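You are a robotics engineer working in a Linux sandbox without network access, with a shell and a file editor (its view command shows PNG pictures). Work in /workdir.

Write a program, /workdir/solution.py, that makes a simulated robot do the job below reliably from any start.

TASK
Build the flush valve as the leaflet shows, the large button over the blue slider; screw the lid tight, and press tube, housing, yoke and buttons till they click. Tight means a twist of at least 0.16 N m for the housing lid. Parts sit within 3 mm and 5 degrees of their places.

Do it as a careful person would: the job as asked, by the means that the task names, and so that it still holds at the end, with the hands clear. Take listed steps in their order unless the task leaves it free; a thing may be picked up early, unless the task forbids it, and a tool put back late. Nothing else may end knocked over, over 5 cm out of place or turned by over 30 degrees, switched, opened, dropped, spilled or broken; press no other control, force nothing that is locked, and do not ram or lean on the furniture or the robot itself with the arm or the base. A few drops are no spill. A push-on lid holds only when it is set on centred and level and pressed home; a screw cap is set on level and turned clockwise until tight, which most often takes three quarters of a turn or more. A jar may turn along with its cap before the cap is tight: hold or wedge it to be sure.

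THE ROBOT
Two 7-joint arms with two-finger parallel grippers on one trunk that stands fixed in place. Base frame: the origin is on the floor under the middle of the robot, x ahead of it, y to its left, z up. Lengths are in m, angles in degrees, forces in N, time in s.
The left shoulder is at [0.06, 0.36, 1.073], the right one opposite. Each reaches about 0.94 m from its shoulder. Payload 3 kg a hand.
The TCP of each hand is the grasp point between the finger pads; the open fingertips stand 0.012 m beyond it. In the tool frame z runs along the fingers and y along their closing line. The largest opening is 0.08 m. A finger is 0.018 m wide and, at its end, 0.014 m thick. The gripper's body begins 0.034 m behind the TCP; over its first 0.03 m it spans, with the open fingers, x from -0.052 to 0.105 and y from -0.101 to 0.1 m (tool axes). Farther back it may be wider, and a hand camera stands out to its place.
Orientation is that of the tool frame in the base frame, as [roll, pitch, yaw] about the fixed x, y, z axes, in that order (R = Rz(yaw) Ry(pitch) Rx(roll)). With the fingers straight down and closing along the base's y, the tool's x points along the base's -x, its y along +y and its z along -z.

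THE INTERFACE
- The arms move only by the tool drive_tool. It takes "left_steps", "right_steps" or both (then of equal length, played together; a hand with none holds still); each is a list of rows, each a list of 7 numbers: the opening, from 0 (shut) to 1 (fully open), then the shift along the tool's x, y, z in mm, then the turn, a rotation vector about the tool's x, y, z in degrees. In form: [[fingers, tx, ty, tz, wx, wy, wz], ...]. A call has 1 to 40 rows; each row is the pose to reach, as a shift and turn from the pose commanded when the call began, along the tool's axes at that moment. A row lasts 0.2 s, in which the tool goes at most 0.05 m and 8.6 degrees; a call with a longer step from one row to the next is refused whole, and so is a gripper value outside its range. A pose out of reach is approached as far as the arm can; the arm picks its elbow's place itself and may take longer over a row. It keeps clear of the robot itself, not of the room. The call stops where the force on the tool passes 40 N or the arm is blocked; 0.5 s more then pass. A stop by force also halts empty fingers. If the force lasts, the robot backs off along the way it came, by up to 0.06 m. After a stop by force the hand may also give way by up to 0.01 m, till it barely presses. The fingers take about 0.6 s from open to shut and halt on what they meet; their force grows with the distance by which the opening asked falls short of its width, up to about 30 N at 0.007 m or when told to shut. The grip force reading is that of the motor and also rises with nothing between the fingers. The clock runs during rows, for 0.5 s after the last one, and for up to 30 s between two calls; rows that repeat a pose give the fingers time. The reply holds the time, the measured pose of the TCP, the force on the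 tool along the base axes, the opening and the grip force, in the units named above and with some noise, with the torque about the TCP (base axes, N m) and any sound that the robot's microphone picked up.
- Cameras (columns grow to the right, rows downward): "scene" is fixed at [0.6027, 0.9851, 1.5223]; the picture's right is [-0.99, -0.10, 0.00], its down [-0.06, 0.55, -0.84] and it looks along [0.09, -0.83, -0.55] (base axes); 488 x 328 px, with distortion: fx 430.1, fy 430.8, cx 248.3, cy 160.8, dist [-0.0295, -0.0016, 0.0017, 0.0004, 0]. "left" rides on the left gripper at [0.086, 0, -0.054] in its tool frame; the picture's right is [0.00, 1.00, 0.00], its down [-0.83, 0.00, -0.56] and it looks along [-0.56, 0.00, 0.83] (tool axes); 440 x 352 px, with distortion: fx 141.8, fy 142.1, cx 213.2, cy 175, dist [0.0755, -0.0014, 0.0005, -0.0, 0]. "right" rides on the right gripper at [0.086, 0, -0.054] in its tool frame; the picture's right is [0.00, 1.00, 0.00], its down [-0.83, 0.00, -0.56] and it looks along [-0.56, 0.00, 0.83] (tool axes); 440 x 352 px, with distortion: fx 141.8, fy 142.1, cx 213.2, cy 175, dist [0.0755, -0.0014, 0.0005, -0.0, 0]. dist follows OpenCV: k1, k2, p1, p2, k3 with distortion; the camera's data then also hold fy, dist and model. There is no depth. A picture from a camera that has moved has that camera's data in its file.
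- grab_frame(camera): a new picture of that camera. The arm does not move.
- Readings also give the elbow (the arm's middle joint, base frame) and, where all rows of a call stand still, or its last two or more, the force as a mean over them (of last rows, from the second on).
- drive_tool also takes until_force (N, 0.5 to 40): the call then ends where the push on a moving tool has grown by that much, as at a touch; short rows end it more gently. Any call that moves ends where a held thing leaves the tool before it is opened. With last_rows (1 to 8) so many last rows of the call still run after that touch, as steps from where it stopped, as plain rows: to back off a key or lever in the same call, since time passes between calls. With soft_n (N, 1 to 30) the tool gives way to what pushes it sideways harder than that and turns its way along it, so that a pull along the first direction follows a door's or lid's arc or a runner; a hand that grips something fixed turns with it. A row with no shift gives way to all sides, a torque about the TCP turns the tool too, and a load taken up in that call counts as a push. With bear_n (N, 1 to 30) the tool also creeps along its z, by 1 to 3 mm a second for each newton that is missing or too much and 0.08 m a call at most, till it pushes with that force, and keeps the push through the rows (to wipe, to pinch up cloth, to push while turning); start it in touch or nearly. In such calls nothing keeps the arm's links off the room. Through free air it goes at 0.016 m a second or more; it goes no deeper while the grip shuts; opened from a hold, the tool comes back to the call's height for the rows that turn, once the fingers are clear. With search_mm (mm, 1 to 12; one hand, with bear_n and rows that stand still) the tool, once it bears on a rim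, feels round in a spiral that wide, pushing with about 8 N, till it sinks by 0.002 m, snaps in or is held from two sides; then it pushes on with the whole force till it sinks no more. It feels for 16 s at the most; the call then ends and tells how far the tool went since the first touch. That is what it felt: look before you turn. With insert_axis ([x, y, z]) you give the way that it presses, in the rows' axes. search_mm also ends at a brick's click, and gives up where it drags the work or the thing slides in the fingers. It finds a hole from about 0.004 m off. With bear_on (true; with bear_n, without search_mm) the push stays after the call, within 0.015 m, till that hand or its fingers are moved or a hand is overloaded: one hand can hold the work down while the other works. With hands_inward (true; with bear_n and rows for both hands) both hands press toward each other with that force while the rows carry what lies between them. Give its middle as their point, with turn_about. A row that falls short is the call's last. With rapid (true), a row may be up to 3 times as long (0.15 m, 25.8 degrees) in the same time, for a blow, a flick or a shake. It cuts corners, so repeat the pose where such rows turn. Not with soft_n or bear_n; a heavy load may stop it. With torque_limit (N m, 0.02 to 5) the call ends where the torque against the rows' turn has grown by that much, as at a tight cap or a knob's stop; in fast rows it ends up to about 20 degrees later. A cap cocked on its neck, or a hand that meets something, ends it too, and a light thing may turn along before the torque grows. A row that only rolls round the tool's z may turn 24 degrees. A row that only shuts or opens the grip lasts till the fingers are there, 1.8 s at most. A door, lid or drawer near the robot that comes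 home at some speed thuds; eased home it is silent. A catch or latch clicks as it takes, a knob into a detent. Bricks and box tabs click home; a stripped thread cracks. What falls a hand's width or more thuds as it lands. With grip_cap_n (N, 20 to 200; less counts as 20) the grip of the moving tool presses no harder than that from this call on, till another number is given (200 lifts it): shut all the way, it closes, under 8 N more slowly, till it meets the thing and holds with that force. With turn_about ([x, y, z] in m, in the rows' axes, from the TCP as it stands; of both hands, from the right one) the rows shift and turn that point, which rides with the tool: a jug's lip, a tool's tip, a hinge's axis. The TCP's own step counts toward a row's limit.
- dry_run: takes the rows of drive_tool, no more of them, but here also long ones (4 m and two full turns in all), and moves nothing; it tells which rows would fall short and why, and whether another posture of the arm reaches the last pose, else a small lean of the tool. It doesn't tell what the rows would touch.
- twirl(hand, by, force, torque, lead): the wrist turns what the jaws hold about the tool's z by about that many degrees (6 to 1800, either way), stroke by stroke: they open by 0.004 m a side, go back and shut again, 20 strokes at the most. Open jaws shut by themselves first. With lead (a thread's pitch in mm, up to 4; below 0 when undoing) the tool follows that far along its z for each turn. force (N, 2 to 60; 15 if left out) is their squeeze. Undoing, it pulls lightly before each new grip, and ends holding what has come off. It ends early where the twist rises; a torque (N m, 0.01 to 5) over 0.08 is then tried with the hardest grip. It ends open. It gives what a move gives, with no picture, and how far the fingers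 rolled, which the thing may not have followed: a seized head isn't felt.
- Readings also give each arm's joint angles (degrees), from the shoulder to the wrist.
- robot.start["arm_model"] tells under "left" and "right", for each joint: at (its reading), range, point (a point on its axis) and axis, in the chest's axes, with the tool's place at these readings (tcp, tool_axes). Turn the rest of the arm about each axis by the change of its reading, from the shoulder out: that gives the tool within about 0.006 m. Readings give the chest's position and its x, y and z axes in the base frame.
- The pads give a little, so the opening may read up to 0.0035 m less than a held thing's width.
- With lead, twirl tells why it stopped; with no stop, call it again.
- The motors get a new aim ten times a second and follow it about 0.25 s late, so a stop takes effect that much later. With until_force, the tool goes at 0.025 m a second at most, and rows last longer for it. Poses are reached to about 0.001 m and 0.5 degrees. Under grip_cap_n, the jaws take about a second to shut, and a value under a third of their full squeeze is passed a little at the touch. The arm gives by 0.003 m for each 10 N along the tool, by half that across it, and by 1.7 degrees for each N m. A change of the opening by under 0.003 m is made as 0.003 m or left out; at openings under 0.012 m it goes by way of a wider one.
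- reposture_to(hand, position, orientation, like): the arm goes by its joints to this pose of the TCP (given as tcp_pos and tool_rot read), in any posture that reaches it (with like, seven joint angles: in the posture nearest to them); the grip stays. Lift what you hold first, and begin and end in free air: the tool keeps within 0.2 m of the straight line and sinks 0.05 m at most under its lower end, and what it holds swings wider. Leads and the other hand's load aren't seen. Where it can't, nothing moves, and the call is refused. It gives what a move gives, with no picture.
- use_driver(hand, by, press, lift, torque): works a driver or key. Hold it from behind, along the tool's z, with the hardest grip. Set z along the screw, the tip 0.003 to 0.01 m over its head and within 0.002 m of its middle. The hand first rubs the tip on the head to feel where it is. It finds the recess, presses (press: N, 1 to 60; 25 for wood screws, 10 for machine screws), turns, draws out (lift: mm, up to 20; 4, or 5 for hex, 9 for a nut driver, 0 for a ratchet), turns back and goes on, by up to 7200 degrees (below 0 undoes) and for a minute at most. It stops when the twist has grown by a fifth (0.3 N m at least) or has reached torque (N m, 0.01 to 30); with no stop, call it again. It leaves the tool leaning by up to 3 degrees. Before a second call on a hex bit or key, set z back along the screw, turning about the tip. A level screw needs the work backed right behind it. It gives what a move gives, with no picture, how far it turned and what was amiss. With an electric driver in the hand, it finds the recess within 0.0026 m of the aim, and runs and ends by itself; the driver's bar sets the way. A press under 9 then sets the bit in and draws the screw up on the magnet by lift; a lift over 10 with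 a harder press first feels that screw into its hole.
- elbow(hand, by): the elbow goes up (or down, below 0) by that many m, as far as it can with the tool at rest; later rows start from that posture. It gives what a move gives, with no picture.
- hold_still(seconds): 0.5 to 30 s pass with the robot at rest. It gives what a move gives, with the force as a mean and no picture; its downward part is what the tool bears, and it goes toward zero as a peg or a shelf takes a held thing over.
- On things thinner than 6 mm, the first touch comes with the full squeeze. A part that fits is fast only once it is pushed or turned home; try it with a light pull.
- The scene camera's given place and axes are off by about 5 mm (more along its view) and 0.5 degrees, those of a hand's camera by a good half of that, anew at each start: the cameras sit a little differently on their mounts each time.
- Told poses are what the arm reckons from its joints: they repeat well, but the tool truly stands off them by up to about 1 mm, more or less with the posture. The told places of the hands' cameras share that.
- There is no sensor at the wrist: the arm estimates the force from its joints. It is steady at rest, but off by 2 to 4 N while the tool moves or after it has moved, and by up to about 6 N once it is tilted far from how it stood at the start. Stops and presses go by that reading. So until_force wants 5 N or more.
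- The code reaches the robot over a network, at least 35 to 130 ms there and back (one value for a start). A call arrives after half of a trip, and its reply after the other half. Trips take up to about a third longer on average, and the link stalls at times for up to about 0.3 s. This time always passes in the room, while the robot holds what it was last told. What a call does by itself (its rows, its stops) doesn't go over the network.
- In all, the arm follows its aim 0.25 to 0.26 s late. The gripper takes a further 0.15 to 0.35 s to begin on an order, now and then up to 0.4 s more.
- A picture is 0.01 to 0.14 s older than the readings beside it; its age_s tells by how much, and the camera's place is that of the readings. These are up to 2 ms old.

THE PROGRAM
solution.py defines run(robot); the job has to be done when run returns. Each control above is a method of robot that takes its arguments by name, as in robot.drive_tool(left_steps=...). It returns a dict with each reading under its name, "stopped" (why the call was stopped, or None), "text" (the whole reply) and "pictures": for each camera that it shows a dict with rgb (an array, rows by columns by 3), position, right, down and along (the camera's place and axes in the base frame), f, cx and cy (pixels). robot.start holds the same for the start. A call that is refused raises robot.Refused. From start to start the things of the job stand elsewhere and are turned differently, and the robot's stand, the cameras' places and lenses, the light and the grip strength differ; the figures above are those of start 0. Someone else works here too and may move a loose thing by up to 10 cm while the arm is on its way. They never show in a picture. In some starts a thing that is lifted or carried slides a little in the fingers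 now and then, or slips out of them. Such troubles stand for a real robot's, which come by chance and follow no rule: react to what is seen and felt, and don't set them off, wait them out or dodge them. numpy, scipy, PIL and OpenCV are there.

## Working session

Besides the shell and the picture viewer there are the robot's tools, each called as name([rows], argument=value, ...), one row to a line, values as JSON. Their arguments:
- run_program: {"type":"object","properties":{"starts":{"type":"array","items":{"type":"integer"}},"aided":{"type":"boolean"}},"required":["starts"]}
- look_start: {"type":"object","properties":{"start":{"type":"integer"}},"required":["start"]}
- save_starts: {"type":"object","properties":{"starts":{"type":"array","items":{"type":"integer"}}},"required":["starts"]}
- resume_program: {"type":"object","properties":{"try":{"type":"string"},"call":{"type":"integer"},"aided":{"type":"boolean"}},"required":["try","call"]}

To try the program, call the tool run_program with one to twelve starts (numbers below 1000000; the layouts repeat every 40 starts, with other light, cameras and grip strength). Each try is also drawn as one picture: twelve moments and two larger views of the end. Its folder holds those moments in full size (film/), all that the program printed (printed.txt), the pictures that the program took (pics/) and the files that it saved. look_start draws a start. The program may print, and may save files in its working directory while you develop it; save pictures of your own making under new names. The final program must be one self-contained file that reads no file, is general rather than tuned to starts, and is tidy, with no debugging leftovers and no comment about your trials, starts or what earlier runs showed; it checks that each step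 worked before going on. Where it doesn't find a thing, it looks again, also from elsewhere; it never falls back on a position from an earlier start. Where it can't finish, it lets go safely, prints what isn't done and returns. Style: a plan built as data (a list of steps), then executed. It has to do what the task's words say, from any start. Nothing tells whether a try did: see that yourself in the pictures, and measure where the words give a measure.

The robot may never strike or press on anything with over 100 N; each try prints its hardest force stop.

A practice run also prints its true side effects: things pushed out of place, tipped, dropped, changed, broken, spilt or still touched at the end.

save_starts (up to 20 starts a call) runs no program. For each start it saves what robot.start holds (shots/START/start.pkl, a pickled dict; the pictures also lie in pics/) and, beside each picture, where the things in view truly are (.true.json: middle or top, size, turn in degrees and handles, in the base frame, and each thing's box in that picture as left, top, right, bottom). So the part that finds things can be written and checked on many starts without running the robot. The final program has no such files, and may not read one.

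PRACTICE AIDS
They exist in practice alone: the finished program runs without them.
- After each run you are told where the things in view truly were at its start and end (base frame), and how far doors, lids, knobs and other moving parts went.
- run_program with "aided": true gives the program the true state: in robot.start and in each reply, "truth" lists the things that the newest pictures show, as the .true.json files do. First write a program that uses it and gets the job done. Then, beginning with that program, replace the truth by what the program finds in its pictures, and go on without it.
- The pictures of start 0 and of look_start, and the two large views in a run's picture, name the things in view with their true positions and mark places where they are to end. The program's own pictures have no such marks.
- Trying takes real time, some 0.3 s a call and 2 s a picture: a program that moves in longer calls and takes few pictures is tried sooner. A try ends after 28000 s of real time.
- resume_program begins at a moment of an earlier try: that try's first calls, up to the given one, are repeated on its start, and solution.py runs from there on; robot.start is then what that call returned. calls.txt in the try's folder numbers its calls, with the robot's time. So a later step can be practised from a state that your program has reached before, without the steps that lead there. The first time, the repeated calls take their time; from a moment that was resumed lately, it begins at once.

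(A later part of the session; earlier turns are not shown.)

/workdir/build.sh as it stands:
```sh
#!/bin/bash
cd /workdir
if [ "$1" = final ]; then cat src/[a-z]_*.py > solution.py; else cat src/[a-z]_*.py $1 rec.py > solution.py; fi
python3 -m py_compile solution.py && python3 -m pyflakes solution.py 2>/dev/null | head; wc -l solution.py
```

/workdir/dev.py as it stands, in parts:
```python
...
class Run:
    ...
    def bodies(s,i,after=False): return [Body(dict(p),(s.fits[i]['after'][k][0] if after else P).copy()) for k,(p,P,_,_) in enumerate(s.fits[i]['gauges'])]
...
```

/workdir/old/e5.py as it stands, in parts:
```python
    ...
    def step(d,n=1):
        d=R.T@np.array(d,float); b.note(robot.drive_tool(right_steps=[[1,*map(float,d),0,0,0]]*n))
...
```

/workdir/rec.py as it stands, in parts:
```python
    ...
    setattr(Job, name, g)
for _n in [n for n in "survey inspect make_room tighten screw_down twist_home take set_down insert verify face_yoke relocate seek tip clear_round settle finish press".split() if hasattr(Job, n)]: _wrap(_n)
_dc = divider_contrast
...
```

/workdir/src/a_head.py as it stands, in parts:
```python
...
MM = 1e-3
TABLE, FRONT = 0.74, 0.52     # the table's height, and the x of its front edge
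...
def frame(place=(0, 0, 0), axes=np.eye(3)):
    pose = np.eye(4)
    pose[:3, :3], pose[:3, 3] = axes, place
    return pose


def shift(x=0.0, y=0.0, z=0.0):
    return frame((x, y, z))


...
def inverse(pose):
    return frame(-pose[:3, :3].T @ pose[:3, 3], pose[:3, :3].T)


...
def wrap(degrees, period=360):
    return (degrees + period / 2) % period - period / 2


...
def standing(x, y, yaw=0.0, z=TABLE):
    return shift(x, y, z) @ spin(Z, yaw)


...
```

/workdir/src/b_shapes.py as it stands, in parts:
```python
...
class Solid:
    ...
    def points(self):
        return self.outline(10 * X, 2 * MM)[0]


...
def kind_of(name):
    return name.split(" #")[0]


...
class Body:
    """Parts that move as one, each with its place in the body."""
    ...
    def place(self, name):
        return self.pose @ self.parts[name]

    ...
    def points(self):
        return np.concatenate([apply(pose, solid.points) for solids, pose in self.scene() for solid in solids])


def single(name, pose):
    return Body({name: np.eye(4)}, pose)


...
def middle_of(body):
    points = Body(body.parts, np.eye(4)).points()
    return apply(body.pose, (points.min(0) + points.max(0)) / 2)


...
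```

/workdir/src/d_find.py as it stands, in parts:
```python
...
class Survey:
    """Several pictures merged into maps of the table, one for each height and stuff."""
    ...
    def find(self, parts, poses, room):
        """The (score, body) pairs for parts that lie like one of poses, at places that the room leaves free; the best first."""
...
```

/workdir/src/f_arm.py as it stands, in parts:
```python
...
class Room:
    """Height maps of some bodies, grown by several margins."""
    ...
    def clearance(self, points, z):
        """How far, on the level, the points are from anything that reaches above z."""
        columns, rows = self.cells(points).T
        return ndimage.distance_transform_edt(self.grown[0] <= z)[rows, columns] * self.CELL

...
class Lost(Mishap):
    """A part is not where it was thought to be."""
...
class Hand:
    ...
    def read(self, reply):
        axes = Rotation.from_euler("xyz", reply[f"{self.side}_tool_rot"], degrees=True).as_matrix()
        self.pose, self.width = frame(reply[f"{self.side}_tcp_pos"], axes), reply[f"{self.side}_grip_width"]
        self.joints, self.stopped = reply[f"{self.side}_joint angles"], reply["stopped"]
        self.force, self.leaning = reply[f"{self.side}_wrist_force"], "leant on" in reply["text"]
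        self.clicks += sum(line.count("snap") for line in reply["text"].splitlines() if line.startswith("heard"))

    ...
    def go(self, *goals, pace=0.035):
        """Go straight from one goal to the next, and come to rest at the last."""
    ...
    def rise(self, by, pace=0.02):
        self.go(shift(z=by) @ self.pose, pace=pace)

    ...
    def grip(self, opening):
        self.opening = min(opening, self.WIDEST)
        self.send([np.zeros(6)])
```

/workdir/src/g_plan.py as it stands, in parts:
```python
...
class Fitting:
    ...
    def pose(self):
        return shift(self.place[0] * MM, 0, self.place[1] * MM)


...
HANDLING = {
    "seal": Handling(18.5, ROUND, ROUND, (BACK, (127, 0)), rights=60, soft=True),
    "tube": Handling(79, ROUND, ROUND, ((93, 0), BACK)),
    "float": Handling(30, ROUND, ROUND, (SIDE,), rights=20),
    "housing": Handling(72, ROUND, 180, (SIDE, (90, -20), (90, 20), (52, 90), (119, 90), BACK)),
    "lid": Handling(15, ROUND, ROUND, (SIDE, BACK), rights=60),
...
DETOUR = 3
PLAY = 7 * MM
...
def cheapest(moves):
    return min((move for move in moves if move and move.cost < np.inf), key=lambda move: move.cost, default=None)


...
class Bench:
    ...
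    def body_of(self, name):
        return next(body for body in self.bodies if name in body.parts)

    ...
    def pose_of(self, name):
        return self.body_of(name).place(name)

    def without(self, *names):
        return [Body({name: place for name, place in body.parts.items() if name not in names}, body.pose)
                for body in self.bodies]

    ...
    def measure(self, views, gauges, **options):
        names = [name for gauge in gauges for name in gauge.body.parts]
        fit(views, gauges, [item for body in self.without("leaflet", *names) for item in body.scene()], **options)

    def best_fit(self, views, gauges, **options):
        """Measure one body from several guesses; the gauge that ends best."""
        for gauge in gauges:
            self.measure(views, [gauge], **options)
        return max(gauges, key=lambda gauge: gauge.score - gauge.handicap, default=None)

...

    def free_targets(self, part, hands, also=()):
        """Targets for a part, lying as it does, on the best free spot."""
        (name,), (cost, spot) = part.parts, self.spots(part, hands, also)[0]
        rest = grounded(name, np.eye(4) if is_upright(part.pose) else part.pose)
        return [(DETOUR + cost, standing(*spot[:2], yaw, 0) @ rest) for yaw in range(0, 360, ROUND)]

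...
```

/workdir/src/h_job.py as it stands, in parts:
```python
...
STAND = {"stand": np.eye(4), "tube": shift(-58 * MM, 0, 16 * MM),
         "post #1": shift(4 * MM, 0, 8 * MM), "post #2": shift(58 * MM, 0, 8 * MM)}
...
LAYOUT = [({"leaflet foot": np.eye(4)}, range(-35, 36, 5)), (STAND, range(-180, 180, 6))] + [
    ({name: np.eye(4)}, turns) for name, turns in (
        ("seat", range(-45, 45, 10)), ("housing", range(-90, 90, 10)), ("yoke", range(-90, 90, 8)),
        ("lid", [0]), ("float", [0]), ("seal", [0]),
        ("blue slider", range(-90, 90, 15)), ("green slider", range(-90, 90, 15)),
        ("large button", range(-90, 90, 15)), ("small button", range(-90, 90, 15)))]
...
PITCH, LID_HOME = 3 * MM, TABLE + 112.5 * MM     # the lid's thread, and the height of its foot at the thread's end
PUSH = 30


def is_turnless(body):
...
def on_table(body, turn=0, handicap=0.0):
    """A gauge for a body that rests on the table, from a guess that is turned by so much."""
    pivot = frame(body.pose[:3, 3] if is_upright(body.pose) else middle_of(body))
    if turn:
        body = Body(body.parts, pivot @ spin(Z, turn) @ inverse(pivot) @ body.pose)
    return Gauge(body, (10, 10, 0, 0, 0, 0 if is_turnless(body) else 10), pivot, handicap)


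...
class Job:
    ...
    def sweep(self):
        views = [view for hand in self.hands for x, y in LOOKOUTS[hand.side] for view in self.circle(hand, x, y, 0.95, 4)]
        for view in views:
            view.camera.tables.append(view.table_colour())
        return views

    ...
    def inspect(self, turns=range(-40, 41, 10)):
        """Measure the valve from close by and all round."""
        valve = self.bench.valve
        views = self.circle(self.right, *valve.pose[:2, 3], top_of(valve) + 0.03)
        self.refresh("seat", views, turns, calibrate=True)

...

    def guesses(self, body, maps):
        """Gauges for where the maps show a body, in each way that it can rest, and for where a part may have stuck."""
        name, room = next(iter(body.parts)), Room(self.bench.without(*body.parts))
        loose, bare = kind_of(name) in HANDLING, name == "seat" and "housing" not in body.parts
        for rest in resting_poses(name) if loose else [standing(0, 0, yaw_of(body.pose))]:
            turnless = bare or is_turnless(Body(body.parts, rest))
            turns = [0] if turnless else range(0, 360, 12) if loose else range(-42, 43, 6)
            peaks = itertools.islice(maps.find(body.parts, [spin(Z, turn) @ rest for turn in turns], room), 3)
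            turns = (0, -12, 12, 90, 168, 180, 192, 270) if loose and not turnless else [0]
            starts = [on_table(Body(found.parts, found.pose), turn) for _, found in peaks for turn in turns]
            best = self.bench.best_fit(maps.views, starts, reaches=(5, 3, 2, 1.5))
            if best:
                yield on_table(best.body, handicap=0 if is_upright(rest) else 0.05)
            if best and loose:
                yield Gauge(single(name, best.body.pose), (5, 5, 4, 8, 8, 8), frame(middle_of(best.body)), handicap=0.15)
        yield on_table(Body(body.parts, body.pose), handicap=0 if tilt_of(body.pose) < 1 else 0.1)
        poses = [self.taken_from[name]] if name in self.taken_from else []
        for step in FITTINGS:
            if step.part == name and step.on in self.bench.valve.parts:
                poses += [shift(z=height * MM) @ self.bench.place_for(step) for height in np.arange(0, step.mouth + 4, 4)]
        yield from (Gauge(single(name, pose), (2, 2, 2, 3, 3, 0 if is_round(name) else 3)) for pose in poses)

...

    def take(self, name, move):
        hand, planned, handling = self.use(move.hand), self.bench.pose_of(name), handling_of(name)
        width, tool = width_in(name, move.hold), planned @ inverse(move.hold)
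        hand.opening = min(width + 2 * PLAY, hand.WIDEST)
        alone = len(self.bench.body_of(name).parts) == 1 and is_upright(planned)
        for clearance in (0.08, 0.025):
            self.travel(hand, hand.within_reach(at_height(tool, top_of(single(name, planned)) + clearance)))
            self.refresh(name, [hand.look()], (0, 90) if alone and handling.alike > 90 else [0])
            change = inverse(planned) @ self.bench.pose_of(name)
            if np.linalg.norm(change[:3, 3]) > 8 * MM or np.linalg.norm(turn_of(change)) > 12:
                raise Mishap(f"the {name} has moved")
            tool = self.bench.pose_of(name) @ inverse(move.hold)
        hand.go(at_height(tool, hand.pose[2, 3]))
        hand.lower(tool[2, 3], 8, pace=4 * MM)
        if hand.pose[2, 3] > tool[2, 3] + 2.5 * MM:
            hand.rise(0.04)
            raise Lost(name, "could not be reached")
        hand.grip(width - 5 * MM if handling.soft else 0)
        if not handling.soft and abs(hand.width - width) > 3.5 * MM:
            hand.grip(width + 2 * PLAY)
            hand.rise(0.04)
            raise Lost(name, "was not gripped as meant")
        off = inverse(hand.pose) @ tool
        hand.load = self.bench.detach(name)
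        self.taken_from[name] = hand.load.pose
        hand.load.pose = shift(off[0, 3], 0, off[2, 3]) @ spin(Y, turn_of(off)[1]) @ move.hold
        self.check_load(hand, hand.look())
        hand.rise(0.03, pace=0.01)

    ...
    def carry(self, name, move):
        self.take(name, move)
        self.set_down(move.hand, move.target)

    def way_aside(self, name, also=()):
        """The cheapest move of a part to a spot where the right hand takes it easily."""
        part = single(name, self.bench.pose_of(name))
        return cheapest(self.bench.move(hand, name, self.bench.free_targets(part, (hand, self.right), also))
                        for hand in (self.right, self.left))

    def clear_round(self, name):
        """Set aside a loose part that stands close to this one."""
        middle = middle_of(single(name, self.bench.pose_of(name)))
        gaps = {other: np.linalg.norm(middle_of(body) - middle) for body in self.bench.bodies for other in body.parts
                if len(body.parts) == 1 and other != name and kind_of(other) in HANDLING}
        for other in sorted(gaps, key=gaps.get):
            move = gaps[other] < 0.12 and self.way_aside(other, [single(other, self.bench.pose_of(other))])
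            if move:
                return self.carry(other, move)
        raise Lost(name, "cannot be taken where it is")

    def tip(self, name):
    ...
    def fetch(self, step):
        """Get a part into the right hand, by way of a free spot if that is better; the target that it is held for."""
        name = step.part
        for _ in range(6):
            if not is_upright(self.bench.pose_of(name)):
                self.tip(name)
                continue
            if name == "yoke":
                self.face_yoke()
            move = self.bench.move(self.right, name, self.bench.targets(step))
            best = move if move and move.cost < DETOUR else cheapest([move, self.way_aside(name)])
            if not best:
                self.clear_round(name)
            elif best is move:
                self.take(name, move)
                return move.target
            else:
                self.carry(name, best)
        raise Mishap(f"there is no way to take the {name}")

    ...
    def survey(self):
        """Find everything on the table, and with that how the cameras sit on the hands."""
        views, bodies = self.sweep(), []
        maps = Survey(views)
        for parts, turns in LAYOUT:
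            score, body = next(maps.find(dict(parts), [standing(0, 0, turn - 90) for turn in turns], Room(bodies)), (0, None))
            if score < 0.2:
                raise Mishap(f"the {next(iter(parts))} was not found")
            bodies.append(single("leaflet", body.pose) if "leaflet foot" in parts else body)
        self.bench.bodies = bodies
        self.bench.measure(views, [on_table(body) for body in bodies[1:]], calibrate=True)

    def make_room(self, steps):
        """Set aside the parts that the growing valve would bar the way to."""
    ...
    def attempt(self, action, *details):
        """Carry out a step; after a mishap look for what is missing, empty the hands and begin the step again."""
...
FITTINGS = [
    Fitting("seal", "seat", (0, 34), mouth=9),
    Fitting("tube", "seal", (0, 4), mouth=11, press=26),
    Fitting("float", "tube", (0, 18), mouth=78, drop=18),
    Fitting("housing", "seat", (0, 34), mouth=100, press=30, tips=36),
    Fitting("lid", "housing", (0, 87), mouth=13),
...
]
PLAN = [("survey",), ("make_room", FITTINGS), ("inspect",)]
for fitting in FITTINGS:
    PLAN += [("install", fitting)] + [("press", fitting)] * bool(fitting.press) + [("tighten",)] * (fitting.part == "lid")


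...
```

```bash
cd /workdir && rm -rf old/src3 && cp -r src old/src3 && python3 - <<'EOF'
import re
p='src/h_job.py'; s=open(p).read()

s=s.replace('''    def take(self, name, move):
        hand, planned''','''    def grasp(self, name, move):
        """Look at a part from close by and shut the fingers on it; the pose that the tool was meant to have."""
        hand, planned''')
s=s.replace('''            raise Lost(name, "was not gripped as meant")
        off = inverse(hand.pose) @ tool
        hand.load''','''            raise Lost(name, "was not gripped as meant")
        return tool

    def take(self, name, move):
        hand, tool = move.hand, self.grasp(name, move)
        off = inverse(hand.pose) @ tool
        hand.load''')

s=s.replace('''    def clear_round(self, name):
        """Set aside a loose part that stands close to this one."""
        middle = middle_of(single(name, self.bench.pose_of(name)))
        gaps = {other: np.linalg.norm(middle_of(body) - middle) for body in self.bench.bodies for other in body.parts
                if len(body.parts) == 1 and other != name and kind_of(other) in HANDLING}
        for other in sorted(gaps, key=gaps.get):
            move = gaps[other] < 0.12 and self.way_aside(other, [single(other, self.bench.pose_of(other))])
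            if move:
                return self.carry(other, move)
        raise Lost(name, "cannot be taken where it is")
''','''    def slide_valve(self, berth):
        """Draw the valve over the table to where it is well in reach and has that much room; tells if it was moved."""
        hand, valve, way = self.right, self.bench.valve, self.bench.way_out(self.right, berth)
        name = next((each for each in ("yoke", "lid", "housing") if each in valve.parts), None)
        move = name and np.linalg.norm(way) > 0.015 and self.bench.move(hand, name, [(0, valve.place(name))])
        if move:
            self.grasp(name, move)
            hand.go(frame(way) @ hand.pose, pace=8 * MM)
            valve.pose = frame(way) @ valve.pose
            hand.grip(hand.width + 2 * PLAY)
            hand.rise(0.04)
            self.inspect()
        return bool(move)

    def clear_round(self, name):
        """Move the valve or a loose part that stands close to this one."""
        middle = middle_of(single(name, self.bench.pose_of(name)))
        gaps = {body: np.linalg.norm((body.points() - middle)[:, :2], axis=1).min() for body in self.bench.without(name)
                if "seat" in body.parts or len(body.parts) == 1 and kind_of(*body.parts) in HANDLING}
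        for body in sorted((body for body in gaps if gaps[body] < 0.12), key=gaps.get):
            if "seat" in body.parts:
                if self.slide_valve(WIDE_BERTH):
                    return None
            elif move := self.way_aside(*body.parts, [body]):
                return self.carry(*body.parts, move)
        raise Lost(name, "cannot be taken where it is")
''')

s=s.replace('''        name = step.part
        for _ in range(6):
''','''        name, eased = step.part, False
        for _ in range(6):
''')
s=s.replace('''            best = move if move and move.cost < DETOUR else cheapest([move, self.way_aside(name)])
            if not best:
                self.clear_round(name)
            elif best is move:
                self.take(name, move)
                return move.target
            else:
                self.carry(name, best)
''','''            best = move if eased or move and move.cost < DETOUR else cheapest([move, self.way_aside(name)])
            if best and best is move:
                self.take(name, move)
                return move.target
            if best:
                self.carry(name, best)
                eased = True
            elif not (eased and self.slide_valve(WIDE_BERTH)):
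                self.clear_round(name)
''')
s=s.replace('''PUSH = 30
''','''PUSH = 30
BERTH, WIDE_BERTH = 0.06, 0.2
''')
s=s.replace('''        self.bench.measure(views, [on_table(body) for body in bodies[1:]], calibrate=True)
''','''        self.bench.measure(views, [on_table(body) for body in bodies[1:]], calibrate=True)
        self.tell_buttons(views)
''')
s=s.replace('''    def guesses(self, body, maps):''','''    def tell_buttons(self, views):
        """The two buttons look alike from afar: measure them both ways round and keep the better."""
        one, two = buttons = [self.bench.body_of(f"{size} button") for size in ("large", "small")]
        trials = []
        for _ in range(2):
            one.pose, two.pose = two.pose, one.pose
            trials.append([self.bench.best_fit(views, [on_table(Body(body.parts, body.pose), turn) for turn in range(0, 180, 30)])
                           for body in buttons])
        one.pose, two.pose = (gauge.body.pose for gauge in max(trials, key=lambda gauges: sum(each.score for each in gauges)))

    def guesses(self, body, maps):''')
s=s.replace('''    PLAN += [("install", fitting)] + [("press", fitting)] * bool(fitting.press) + [("tighten",)] * (fitting.part == "lid")
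''','''    PLAN += [("install", fitting)] + [("press", fitting)] * bool(fitting.press) + FOLLOW_UPS.get(fitting.part, [])
''')
s=s.replace('''PLAN = [("survey",)''','''FOLLOW_UPS = {"housing": [("slide_valve", BERTH)], "lid": [("tighten",), ("slide_valve", BERTH)]}
PLAN = [("survey",)''')
open(p,'w').write(s)

p='src/g_plan.py'; s=open(p).read()
s=s.replace('''    def free_targets(self, part, hands, also=()):''','''    def way_out(self, hand, berth):
        """The shortest free shift that brings the valve well within reach of a hand and that far from all else."""
        room, start = Room(self.without(*self.valve.parts)), self.valve.pose[:3, 3]
        ways = np.stack(np.meshgrid(*[np.arange(-15, 16) * 0.01] * 2, [0]), -1).reshape(-1, 3)
        gaps = room.clearance(np.linspace(start, start + ways, 20).reshape(-1, 3), TABLE).reshape(20, -1)
        free = (gaps.min(0) >= min(gaps[0, 0], 0.052)) & (start[0] + ways[:, 0] > FRONT + 0.08)
        beyond = np.maximum(np.linalg.norm((start + ways - hand.shoulder)[:, :2], axis=1) - 0.745, 0)
        cost = np.linalg.norm(ways, axis=1) + 3 * np.maximum(berth - gaps[-1], 0) + 5 * beyond
        return ways[np.argmin(cost + ~free)]

    def free_targets(self, part, hands, also=()):''')
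open(p,'w').write(s)
EOF
sed -i 's/"survey inspect make_room /"survey slide_valve inspect make_room /' rec.py && ./build.sh && grep -n "calls\|#" runs/032_start107/calls.txt | tail -3; grep -n "!!\|^[A-Z]" runs/032_start107/trace.txt | tail -50 | head -24; sed -n 1,3p runs/032_start107/calls.txt
```

```text
1673 solution.py
276:TWIST_HOME  cpu45
284:INSPECT  cpu45
291:TAKE post #1 right cost 1.2 lean 0 cpu49
301:INSERT post #1  cpu49
303:!!MISHAP the post #1 has slipped out of the fingers
304:RELOCATE post #1 cpu50
305:SETTLE  cpu50
308:SEEK    cpu50
310:!!TRUTH #258 post is 66 mm off, at [0.841, -0.102, 0.744] yaw -171.0 tilt 90
315:SEEK    cpu54
321:TIP post #1 cpu57
322:CLEAR_ROUND post #1 cpu58
323:!!MISHAP the post #1 cannot be taken where it is
324:RELOCATE post #1 cpu58
325:SEEK    cpu58
331:SEEK    cpu61
337:TIP post #1 cpu66
338:CLEAR_ROUND post #1 cpu66
339:!!MISHAP the post #1 cannot be taken where it is
340:RELOCATE post #1 cpu66
341:SEEK    cpu66
347:SEEK    cpu70
353:TIP post #1 cpu74
354:CLEAR_ROUND post #1 cpu75
1 4.4 s drive_tool
2 9.0 s drive_tool
3 9.0 s grab_frame
```

run_program(starts=[105,107,97,106], aided=true)

```text
start 105: the program ran to its end; ended at 799 s after 422 calls; force stops 0; side effects: none; picture: runs/033_start105/film.png
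truly, at the start (base frame, m): valve seat middle [0.716, -0.106, 0.761], turned -81.0 degrees; valve seal middle [0.577, 0.039, 0.748], turned -68.0 degrees; ring float middle [0.583, 0.159, 0.757], turned -94.0 degrees; guide post middle [0.843, -0.24, 0.788], turned -89.0 degrees; level slider middle [0.632, -0.238, 0.752], turned -108.0 degrees; guide post middle [0.844, -0.294, 0.788], turned -89.0 degrees; level slider middle [0.594, -0.195, 0.752], turned -74.0 degrees; lift tube middle [0.842, -0.178, 0.804], turned -89.0 degrees; valve housing middle [0.72, 0.119, 0.785], turned -100.0 degrees; housing lid middle [0.786, 0.226, 0.748], turned -97.0 degrees; button yoke middle [0.634, -0.436, 0.752], turned -103.0 degrees; large push button middle [0.699, -0.218, 0.749], turned -66.0 degrees; small push button middle [0.632, -0.333, 0.749], turned -121.0 degrees
truly, at the end (base frame, m): valve seat middle [0.728, -0.098, 0.761], turned -153.0 degrees; level slider middle [0.764, -0.08, 0.83], turned -153.0 degrees; guide post middle [0.692, -0.116, 0.844], turned -64.0 degrees; level slider middle [0.692, -0.116, 0.83], turned -153.0 degrees; lift tube middle [0.729, -0.099, 0.826], turned -154.0 degrees; valve housing middle [0.728, -0.098, 0.819], turned -153.0 degrees; housing lid middle [0.728, -0.098, 0.86], turned 155.0 degrees; button yoke middle [0.728, -0.098, 0.889], turned -154.0 degrees; large push button middle [0.739, -0.093, 0.902], turned -155.0 degrees; small push button middle [0.712, -0.106, 0.902], turned 26.0 degrees

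start 107: the program ran to its end; ended at 940 s after 511 calls; force stops 0; side effects: none; picture: runs/033_start107/film.png
truly, at the start (base frame, m): valve seat middle [0.737, -0.088, 0.761], turned -96.0 degrees; valve seal middle [0.6, -0.064, 0.748], turned -99.0 degrees; ring float middle [0.658, 0.088, 0.757], turned -63.0 degrees; guide post middle [0.808, -0.283, 0.788], turned -112.0 degrees; level slider middle [0.618, -0.207, 0.752], turned -98.0 degrees; guide post middle [0.788, -0.333, 0.788], turned -112.0 degrees; level slider middle [0.653, -0.319, 0.752], turned -97.0 degrees; lift tube middle [0.832, -0.225, 0.804], turned -112.0 degrees; valve housing middle [0.762, 0.035, 0.785], turned -116.0 degrees; housing lid middle [0.784, 0.148, 0.748], turned -57.0 degrees; button yoke middle [0.669, -0.436, 0.752], turned -98.0 degrees; large push button middle [0.669, -0.247, 0.749], turned -49.0 degrees; small push button middle [0.699, -0.299, 0.749], turned -98.0 degrees; post stand middle [0.81, -0.279, 0.754], turned -112.0 degrees
truly, at the end (base frame, m): valve seat middle [0.747, -0.08, 0.761], turned -166.0 degrees; guide post middle [0.787, -0.071, 0.844], turned -167.0 degrees; level slider middle [0.787, -0.072, 0.83], turned -168.0 degrees; guide post middle [0.708, -0.09, 0.844], turned -77.0 degrees; level slider middle [0.708, -0.09, 0.83], turned -167.0 degrees; valve housing middle [0.747, -0.08, 0.819], turned -167.0 degrees; housing lid middle [0.747, -0.08, 0.86], turned -134.0 degrees; button yoke middle [0.747, -0.08, 0.889], turned -168.0 degrees; large push button middle [0.759, -0.078, 0.902], turned -168.0 degrees; small push button middle [0.73, -0.084, 0.902], turned -168.0 degrees; post stand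 middle [0.81, -0.279, 0.754], turned -112.0 degrees
install: the large button has slipped out of the fingers
install: the large button has slipped out of the fingers

start 97: the program ran to its end; ended at 834 s after 443 calls; force stops 0; side effects: none; picture: runs/033_start97/film.png
truly, at the start (base frame, m): valve seat middle [0.736, -0.043, 0.761], turned -67.0 degrees; valve seal middle [0.616, -0.08, 0.748], turned -80.0 degrees; ring float middle [0.641, 0.119, 0.757], turned -76.0 degrees; guide post middle [0.802, -0.287, 0.788], turned -80.0 degrees; level slider middle [0.723, -0.179, 0.752], turned -89.0 degrees; guide post middle [0.811, -0.34, 0.788], turned -80.0 degrees; level slider middle [0.64, -0.263, 0.752], turned -64.0 degrees; lift tube middle [0.79, -0.226, 0.804], turned -80.0 degrees; valve housing middle [0.731, 0.096, 0.785], turned -83.0 degrees; housing lid middle [0.677, 0.232, 0.748], turned -105.0 degrees; button yoke middle [0.659, -0.456, 0.752], turned -86.0 degrees; large push button middle [0.659, -0.165, 0.749], turned -48.0 degrees; small push button middle [0.66, -0.334, 0.749], turned -92.0 degrees; post stand middle [0.801, -0.283, 0.754], turned -80.0 degrees
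truly, at the end (base frame, m): valve seat middle [0.731, -0.033, 0.761], turned -136.0 degrees; valve seal middle [0.732, -0.032, 0.782], turned -157.0 degrees; ring float middle [0.732, -0.033, 0.813], turned -167.0 degrees; guide post middle [0.761, -0.004, 0.844], turned -136.0 degrees; level slider middle [0.761, -0.005, 0.83], turned -136.0 degrees; guide post middle [0.702, -0.06, 0.844], turned -46.0 degrees; level slider middle [0.702, -0.061, 0.83], turned -136.0 degrees; lift tube middle [0.732, -0.032, 0.826], turned -134.0 degrees; valve housing middle [0.731, -0.033, 0.819], turned -137.0 degrees; housing lid middle [0.731, -0.033, 0.86], turned 163.0 degrees; button yoke middle [0.731, -0.033, 0.889], turned -137.0 degrees; large push button middle [0.741, -0.024, 0.902], turned -137.0 degrees; small push button middle [0.718, -0.045, 0.902], turned 43.0 degrees; post stand middle [0.801, -0.283, 0.754], turned -80.0 degrees

start 106: the program ran to its end; ended at 1081 s after 598 calls; force stops 1, the hardest at 40 N; side effects: none; picture: runs/033_start106/film.png
truly, at the start (base frame, m): valve seat middle [0.749, -0.084, 0.761], turned -102.0 degrees; valve seal middle [0.581, 0.068, 0.748], turned -98.0 degrees; ring float middle [0.571, 0.165, 0.757], turned -84.0 degrees; guide post middle [0.821, -0.27, 0.788], turned -83.0 degrees; level slider middle [0.589, -0.152, 0.752], turned -133.0 degrees; guide post middle [0.828, -0.324, 0.788], turned -83.0 degrees; level slider middle [0.651, -0.307, 0.752], turned -72.0 degrees; lift tube middle [0.813, -0.209, 0.804], turned -83.0 degrees; valve housing middle [0.734, 0.077, 0.785], turned -64.0 degrees; housing lid middle [0.662, 0.279, 0.748], turned -104.0 degrees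; button yoke middle [0.615, -0.4, 0.752], turned -60.0 degrees; large push button middle [0.74, -0.18, 0.749], turned -106.0 degrees; small push button middle [0.736, -0.341, 0.749], turned -116.0 degrees
truly, at the end (base frame, m): valve seat middle [0.756, -0.08, 0.761], turned -174.0 degrees; valve seal middle [0.755, -0.079, 0.782], turned 155.0 degrees; guide post middle [0.797, -0.076, 0.844], turned 6.0 degrees; level slider middle [0.797, -0.076, 0.83], turned -174.0 degrees; guide post middle [0.715, -0.084, 0.844], turned -84.0 degrees; level slider middle [0.715, -0.084, 0.83], turned -177.0 degrees; lift tube middle [0.755, -0.079, 0.826], turned -143.0 degrees; valve housing middle [0.756, -0.08, 0.819], turned -174.0 degrees; housing lid middle [0.756, -0.08, 0.86], turned 159.0 degrees; button yoke middle [0.756, -0.08, 0.889], turned -175.0 degrees; large push button middle [0.768, -0.079, 0.902], turned -175.0 degrees; small push button middle [0.738, -0.082, 0.902], turned -175.0 degrees
install: the seal is not where it was
install: the seal has slipped out of the fingers
install: the seal has slipped out of the fingers
install: the seal has slipped out of the fingers
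install: the lid has slipped out of the fingers
install: the small button has slipped out of the fingers
```

```bash
cd /workdir && cat exp/drop.py exp/tip.py exp/slip.py; cat > t19.py <<'EOF'
from dev import *
import sys
rows=[]
for d in sorted(sum((glob.glob(f'runs/{p}_*') for p in sys.argv[1:]),[])):
    r=Run(os.path.basename(d)); last={}
    for c in r.calls:
        if c[0]=='grab_frame':
            seen={}
            for t in c[2].get('truth') or []: seen.setdefault(t['name'],[]).append(t)
            for k,v in seen.items():
                if len(v)>=len(last.get(k,[])): last[k]=v
    s=last['valve seat'][0]['yaw']; h=last['valve housing'][0]['yaw']
    e=lambda k,per,ref: [int(wrap(t['yaw']-ref,per)) for t in last[k]]
    tl=max(min(t['tilt'],180-t['tilt']) for k in last for t in last[k] if k!='leaflet' and 'stand' not in k and 'worn' not in k)
    print(d[5:],'housing',e('valve housing',90,s),'post',e('guide post',90,h),'slider',e('level slider',180,h),'yoke',e('button yoke',180,h),'btn',e('large push button',180,h),e('small push button',180,h),'tilt',tl)
EOF
python3 t19.py 028 029 032 033
```

```text
def run(robot):
    job = Job(robot); job.attempt("survey"); hand = job.right
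    feet = {"seal": .80, "tube": .81, "float": .89, "housing": .89, "lid": .89, "post": .84, "blue slider": .9, "green slider": .9, "yoke": .9, "large button": .915, "small button": .915}
    for step in FITTINGS:
        name = step.part
        try:
            P = job.bench.pose_of(name)
            spots = job.bench.free_spot(single(name, P), (job.right,))
            move = cheapest(job.bench.move(h, name, spots) for h in job.hands)
            job.take(name, move); hand = move.hand
            spot = move.target @ inverse(hand.load.pose)
            goal = shift(z=feet[kind_of(name)] - TABLE) @ spot
            job.travel(hand, shift(0, -0.1 * hand.sign * -1, 0) @ goal)
            poses = hand.route(hand.pose, shift(0, -0.06 * hand.sign, 0) @ goal, 0.03)
            steps = [inverse(hand.pose) @ p for p in poses]
            rows = [[0.0 if k < 1 else (hand.width + 0.008) / 0.08, *map(float, s[:3, 3] / MM), *map(float, turn_of(s))] for k, s in enumerate(steps + steps[-1:] * 4)]
            hand.load = None; hand.opening = hand.width + 0.008
            hand.order("drive_tool", **{hand.side + "_steps": rows})
            rep = robot.hold_still(seconds=3)
            rep = robot.grab_frame(camera=hand.side)
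            key = "slider" if "slider" in name else kind_of(name)
            t = min(_TRUTH.get(key, []), key=lambda t: np.linalg.norm(np.array(t["centre"][:2]) - spot[:2, 3]), default=None)
            print(name, "from", np.round(spot[:2, 3], 3), t)
            if t: job.bench.bodies.append(single(name, standing(*t["centre"][:2], t["yaw"])))
        except Mishap as e:
            print(name, e)
    views = job.sweep()
    fit(views, [on_table(job.bench.valve)], reaches=(2,))
    print({k: [(t["centre"], t["tilt"]) for t in v] for k, v in _TRUTH.items()})


def _stand(self, name):
    for _ in range(5):
        if is_upright(self.bench.pose_of(name)): return
        self.tip(name)
    raise Mishap("still lying")
Job.stand = _stand

def run(robot):
    job = Job(robot); job.attempt("survey"); hand = job.right
    seed = int(robot.start["pictures"]["scene"]["rgb"].sum()) % 1000; rng = np.random.default_rng(seed)
    cases = [("seal", -90), ("tube", -60), ("float", -60), ("housing", -60), ("lid", -90), ("post #1", -60), ("blue slider", -60), ("yoke", -90), ("large button", -90), ("small button", -60)]
    def truth(name, xy):
        key = "slider" if "slider" in name else kind_of(name)
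        t = min(_TRUTH.get(key, []), key=lambda t: np.linalg.norm(np.array(t["centre"][:2]) - xy), default=None)
        return t and (t["centre"], t["tilt"])
    for name, lean in [cases[k] for k in rng.permutation([1,3,7,8,9])]:
        try:
            _log("=====", name)
            job.attempt("relocate", name)
            for _ in range(2):
                P = job.bench.pose_of(name); pl = job.bench.planner(hand, name)
                hs = [(pl.taking(P, h), h) for c, h in holds(name, P) if abs(wrap(180 + np.degrees(np.arctan2(h[0, 2], h[2, 2]))) - 30) < 1]
                c, hold = min(hs, key=lambda e: e[0], default=(np.inf, None))
                if c < 3: break
                job.carry(name, job.way_aside(name))
            else: print(name, "no grip"); continue
            job.take(name, Move(0, hand, hold, P))
            after = grounded(name, pointing_down(0, lean) @ hold)
            low = hand.bulk(shift(0.6, -0.36) @ spin(Z, 90) @ after @ inverse(hold), 0)[:, 2].min()
            after = shift(z=max(TABLE + 3 * MM - low, 0)) @ after
            ts = [(e, standing(*s[:2], bearing(s - hand.shoulder) + 90, 0) @ after) for e, s in job.bench.spots(hand.carried(), [hand]) if s[0] > 0.6][:300]
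            mv = job.bench.planner(hand, name).placing(hand.pose, hold, ts)
            if not mv: raise Mishap("no spot")
            job.set_down(hand, mv.target)
            body = job.bench.body_of(name); body.pose = standing(*middle_of(body)[:2])
            job.attempt("relocate", name)
            a = (round(tilt_of(job.bench.pose_of(name))), truth(name, middle_of(job.bench.body_of(name))[:2]))
            ok = job.attempt("stand", name)
            print(name, a, "->", ok, round(tilt_of(job.bench.pose_of(name))), truth(name, middle_of(job.bench.body_of(name))[:2]))
        except Mishap as e:
            print(name, e); job.attempt("unload")
    job.attempt("finish")


# dev: let chosen parts slip out of the fingers on their way to the valve
_plain_run, _send, _insert, _SLIP = run, Hand.send, Job.insert, {}
def _ins(self, step, target):
    if _SLIP.pop(step.part, None):
        hand = self.right
        goal = shift(z=(step.mouth + 12 - step.drop) * MM) @ target @ inverse(hand.load.pose)
        up = at_height(hand.pose, max(goal[2, 3], hand.pose[2, 3]) + 0.02)
        share = _SLIP["rng"].uniform(0.1, 0.55)
        mid = frame(share * (goal - up)[:3, 3] * (1, 1, 0)) @ up
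        self.travel(hand, mid)
        _log("!!INJECT", step.part, _r(mid[:3, 3], 3))
        hand.robot.drive_tool(right_steps=[[(hand.width + 0.008) / 0.08, 0, 0, 0, 0, 0, 0]] * 3)
        hand.opening = 0
        hand.send([np.zeros(6)] * 6)
    return _insert(self, step, target)
Job.insert = _ins
def run(robot):
    rng = np.random.default_rng(int(robot.start["pictures"]["scene"]["rgb"].sum()))
    _SLIP.update({FITTINGS[k].part: 1 for k in rng.permutation(12)[:4]}); print("slips", list(_SLIP)); _SLIP["rng"] = rng
    _plain_run(robot)
028_start65 housing [1] post [0, 0] slider [0, 0] yoke [0] btn [0] [0] tilt 0
028_start66 housing [0] post [0, 0] slider [0, 0] yoke [0] btn [0] [0] tilt 0
028_start67 housing [0] post [-1, -1] slider [0, -1] yoke [-1] btn [0] [-1] tilt 0
028_start68 housing [0] post [0, 0] slider [0, 0] yoke [0] btn [0] [0] tilt 0
028_start69 housing [-1] post [0, 1] slider [0, 0] yoke [0] btn [0] [0] tilt 0
028_start70 housing [0] post [0, -1] slider [0, -1] yoke [-1] btn [-1] [-1] tilt 0
028_start71 housing [0] post [0, 0] slider [0, 0] yoke [0] btn [0] [0] tilt 0
028_start72 housing [0] post [-1, 0] slider [-1, -1] yoke [0] btn [0] [0] tilt 0
028_start73 housing [1] post [-1, -1] slider [0, 0] yoke [-1] btn [-1] [-1] tilt 0
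028_start74 housing [0] post [0, 0] slider [0, 0] yoke [0] btn [1] [0] tilt 0
028_start75 housing [-1] post [-1, 0] slider [0, 0] yoke [-1] btn [-1] [-1] tilt 0
028_start76 housing [-1] post [1, 1] slider [1, 0] yoke [1] btn [1] [1] tilt 0
029_start77 housing [-1] post [1, 0] slider [0, 0] yoke [0] btn [0] [0] tilt 0
029_start78 housing [0] post [0, -1] slider [0, 0] yoke [-1] btn [-1] [0] tilt 0
029_start79 housing [-1] post [0, 0] slider [0, 0] yoke [0] btn [1] [0] tilt 0
029_start84 housing [-1] post [1, 0] slider [1, 1] yoke [0] btn [0] [0] tilt 0
029_start85 housing [-1] post [0, 0] slider [0, 0] yoke [-1] btn [-1] [-1] tilt 0
029_start86 housing [0] post [0, 0] slider [0, 0] yoke [0] btn [0] [0] tilt 0
029_start87 housing [-1] post [0, 1] slider [0, 1] yoke [1] btn [1] [1] tilt 0
029_start88 housing [0] post [0, 0] slider [0, 0] yoke [0] btn [0] [0] tilt 0
029_start89 housing [1] post [0, 0] slider [0, 0] yoke [-1] btn [-1] [-1] tilt 0
029_start90 housing [0] post [0, 0] slider [0, 0] yoke [0] btn [0] [0] tilt 0
029_start91 housing [-1] post [1, 1] slider [1, 0] yoke [1] btn [1] [1] tilt 0
029_start92 housing [1] post [0, 0] slider [-1, -1] yoke [0] btn [0] [0] tilt 0
032_start100 housing [0] post [0, 0] slider [0, 0] yoke [0] btn [0] [0] tilt 0
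032_start101 housing [0] post [0, -1] slider [0, 0] yoke [0] btn [0] [0] tilt 0
032_start102 housing [-1] post [0, 0] slider [0, 0] yoke [1] btn [1] [1] tilt 0
032_start103 housing [-1] post [0, -1] slider [-1, -1] yoke [-1] btn [-1] [-1] tilt 0
032_start104 housing [0] post [-1, -1] slider [-1, -1] yoke [-1] btn [0] [-1] tilt 0
032_start105 housing [1] post [-1, -1] slider [47, 78] yoke [49] btn [86] [31] tilt 0
032_start106 housing [-1] post [1, 1] slider [0, -1] yoke [1] btn [1] [1] tilt 0
032_start107 housing [-2] post [-2, -33] slider [71, 72] yoke [71] btn [-60] [71] tilt 90
032_start108 housing [0] post [0, 0] slider [0, -1] yoke [0] btn [0] [0] tilt 0
032_start97 housing [-1] post [0, 0] slider [0, 0] yoke [0] btn [0] [0] tilt 0
032_start98 housing [-2] post [0, 0] slider [0, 0] yoke [0] btn [0] [-1] tilt 0
032_start99 housing [1] post [0, 0] slider [0, 0] yoke [0] btn [0] [0] tilt 0
033_start105 housing [0] post [-1, -1] slider [0, 0] yoke [-1] btn [-2] [-1] tilt 0
033_start106 housing [0] post [0, 0] slider [0, -3] yoke [-1] btn [-1] [-1] tilt 0
033_start107 housing [-1] post [0, 0] slider [-1, 0] yoke [-1] btn [-1] [-1] tilt 0
033_start97 housing [-1] post [1, 1] slider [1, 1] yoke [0] btn [0] [0] tilt 0
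```

```bash
cd /workdir && sed -n 301,310p runs/032_start107/trace.txt | cut -c1-200; cat > exp/resume107.py <<'EOF'


# dev: go on from a half-built valve (aided)
def run(robot):
    job = Job(robot); job.right.rise(0.02)
    views = job.sweep(); maps = Survey(views)
    parts, turns = LAYOUT[0]
    _, body = next(maps.find(dict(parts), [standing(0, 0, turn - 90) for turn in turns], Room([])))
    seat = standing(0.751, -0.074, -169)
    stand = dict(STAND); stand.pop("tube"); stand.pop("post #1")
    job.bench.bodies = [single("leaflet", body.pose), Body(stand, standing(0.81, -0.279, -112)), single("seat", seat),
        single("blue slider", standing(0.618, -0.207, -98)), single("green slider", standing(0.653, -0.319, -97)), single("yoke", standing(0.669, -0.436, -98)),
        single("large button", standing(0.669, -0.247, -49)), single("small button", standing(0.699, -0.299, -98)), single("post #1", standing(0.82, -0.15))]
    valve = job.bench.valve
    for step in FITTINGS[:5]:
        valve.parts[step.part] = valve.parts[step.on] @ step.pose
    valve.parts["lid"] = shift(z=LID_HOME - TABLE)
    job.bench.measure(views, [on_table(b) for b in job.bench.bodies[1:-1]], calibrate=True)
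    job.inspect()
    job.attempt("relocate", "post #1")
    k = PLAN.index(("install", FITTINGS[5]))
    for step in PLAN[k:]:
        if step == ("install", FITTINGS[10]):
            print("slid by yoke", job.attempt("slide_valve", 0.3))
        if not job.attempt(*step): print("failed", step); break
    job.attempt("finish")
EOF
./build.sh exp/resume107.py
```

```text
INSERT post #1  cpu49
   #254 t492 r n18  p[0.7918, -0.0759, 0.9755] F[-0.3, 2.5, 0.2] Tz0.2 w0.0 q54,1,-1,77,8 ['heard: thud'] S 13 the held thing left the tool; the commanded pose is now
!!MISHAP the post #1 has slipped out of the fingers
RELOCATE post #1 cpu50
SETTLE  cpu50
   #255 t493 r n1  p[0.7918, -0.0762, 0.9757] F[-0.1, 2.8, -0.4] Tz0.14 w0.015 q54,1,-1,76,8  
   #256 t494 r n6  p[0.7919, -0.0764, 1.0096] F[-1.1, 0.5, -1.2] Tz-0.02 w0.015 q54,1,-1,82,8  
SEEK    cpu50
   #257 t499 r n19  p[0.7911, -0.0757, 0.9602] F[0.2, 0.6, -0.6] Tz0.12 w0.015 q54,-9,8,75,87  
!!TRUTH #258 post is 66 mm off, at [0.841, -0.102, 0.744] yaw -171.0 tilt 90
1699 solution.py
```

resume_program(try="032_start107", call=258, aided=true)

```text
start 107: the program ran to its end; ended at 499 s after 0 calls; force stops 0; side effects: none; picture: runs/034_start107/film.png
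truly, at the start (base frame, m): valve seat middle [0.737, -0.088, 0.761], turned -96.0 degrees; valve seal middle [0.6, -0.064, 0.748], turned -99.0 degrees; ring float middle [0.658, 0.088, 0.757], turned -63.0 degrees; guide post middle [0.808, -0.283, 0.788], turned -112.0 degrees; level slider middle [0.618, -0.207, 0.752], turned -98.0 degrees; guide post middle [0.788, -0.333, 0.788], turned -112.0 degrees; level slider middle [0.653, -0.319, 0.752], turned -97.0 degrees; lift tube middle [0.832, -0.225, 0.804], turned -112.0 degrees; valve housing middle [0.762, 0.035, 0.785], turned -116.0 degrees; housing lid middle [0.784, 0.148, 0.748], turned -57.0 degrees; button yoke middle [0.669, -0.436, 0.752], turned -98.0 degrees; large push button middle [0.669, -0.247, 0.749], turned -49.0 degrees; small push button middle [0.699, -0.299, 0.749], turned -98.0 degrees; post stand middle [0.81, -0.279, 0.754], turned -112.0 degrees
truly, at the end (base frame, m): valve seat middle [0.751, -0.074, 0.761], turned -167.0 degrees; valve seal middle [0.751, -0.074, 0.782], turned -177.0 degrees; ring float middle [0.752, -0.074, 0.813], turned -156.0 degrees; guide post middle [0.841, -0.102, 0.744], turned -171.0 degrees; level slider middle [0.618, -0.207, 0.752], turned -98.0 degrees; guide post middle [0.788, -0.333, 0.788], turned -112.0 degrees; level slider middle [0.653, -0.319, 0.752], turned -97.0 degrees; lift tube middle [0.751, -0.074, 0.826], turned -169.0 degrees; valve housing middle [0.751, -0.074, 0.819], turned -169.0 degrees; housing lid middle [0.751, -0.074, 0.86], turned -136.0 degrees; button yoke middle [0.669, -0.436, 0.752], turned -98.0 degrees; large push button middle [0.669, -0.247, 0.749], turned -49.0 degrees; small push button middle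 [0.699, -0.299, 0.749], turned -98.0 degrees; valve leaflet middle [1.001, -0.135, 0.873], turned -91.0 degrees; post stand middle [0.81, -0.279, 0.754], turned -112.0 degrees
n.py", line 1084, in __init__
    self.left, self.right, self.bench = Hand(robot, "left"), Hand(robot, "right"), Bench()
                                        ~~~~^^^^^^^^^^^^^^^
  File "solution.py", line 1690, in _hi
    def _hi(self, robot, side): _hand_init(self, robot, side); self.camera.side = side; self.camera.mount0 = self.camera.mount.copy()
                                ~~~~~~~~~~^^^^^^^^^^^^^^^^^^^
  File "solution.py", line 616, in __init__
    self.camera = Camera(robot.start["pictures"][side], self.pose)
                         ~~~~~~~~~~~~~~~~~~~~~~~^^^^^^
KeyError: 'left'
```

```bash
cd /workdir && sed -i 's|^    job = Job(robot); job.right.rise(0.02)|    robot.start["pictures"] = {side: robot.grab_frame(camera=side)["pictures"][side] for side in ("left", "right")}\n    job = Job(robot); job.right.rise(0.02)|' exp/resume107.py && ./build.sh exp/resume107.py
```

```text
1700 solution.py
```

resume_program(try="032_start107", call=258, aided=true)

```text
start 107: the program ran to its end; ended at 1087 s after 341 calls; force stops 0; side effects: none; picture: runs/035_start107/film.png
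truly, at the start (base frame, m): valve seat middle [0.737, -0.088, 0.761], turned -96.0 degrees; valve seal middle [0.6, -0.064, 0.748], turned -99.0 degrees; ring float middle [0.658, 0.088, 0.757], turned -63.0 degrees; guide post middle [0.808, -0.283, 0.788], turned -112.0 degrees; level slider middle [0.618, -0.207, 0.752], turned -98.0 degrees; guide post middle [0.788, -0.333, 0.788], turned -112.0 degrees; level slider middle [0.653, -0.319, 0.752], turned -97.0 degrees; lift tube middle [0.832, -0.225, 0.804], turned -112.0 degrees; valve housing middle [0.762, 0.035, 0.785], turned -116.0 degrees; housing lid middle [0.784, 0.148, 0.748], turned -57.0 degrees; button yoke middle [0.669, -0.436, 0.752], turned -98.0 degrees; large push button middle [0.669, -0.247, 0.749], turned -49.0 degrees; small push button middle [0.699, -0.299, 0.749], turned -98.0 degrees; post stand middle [0.81, -0.279, 0.754], turned -112.0 degrees
truly, at the end (base frame, m): valve seat middle [0.601, 0.066, 0.761], turned -167.0 degrees; level slider middle [0.64, 0.074, 0.83], turned -169.0 degrees; level slider middle [0.561, 0.059, 0.83], turned 11.0 degrees; valve housing middle [0.601, 0.066, 0.819], turned -169.0 degrees; housing lid middle [0.601, 0.066, 0.86], turned -136.0 degrees; button yoke middle [0.601, 0.066, 0.889], turned -169.0 degrees; large push button middle [0.613, 0.069, 0.902], turned -169.0 degrees; small push button middle [0.583, 0.063, 0.902], turned -169.0 degrees; worn cartridge middle [0.815, 0.92, 0.777], turned -110.0 degrees; post stand middle [0.81, -0.279, 0.754], turned -112.0 degrees
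install: the post #1 has slipped out of the fingers
install: the green slider is not where it was
slid by yoke True
```

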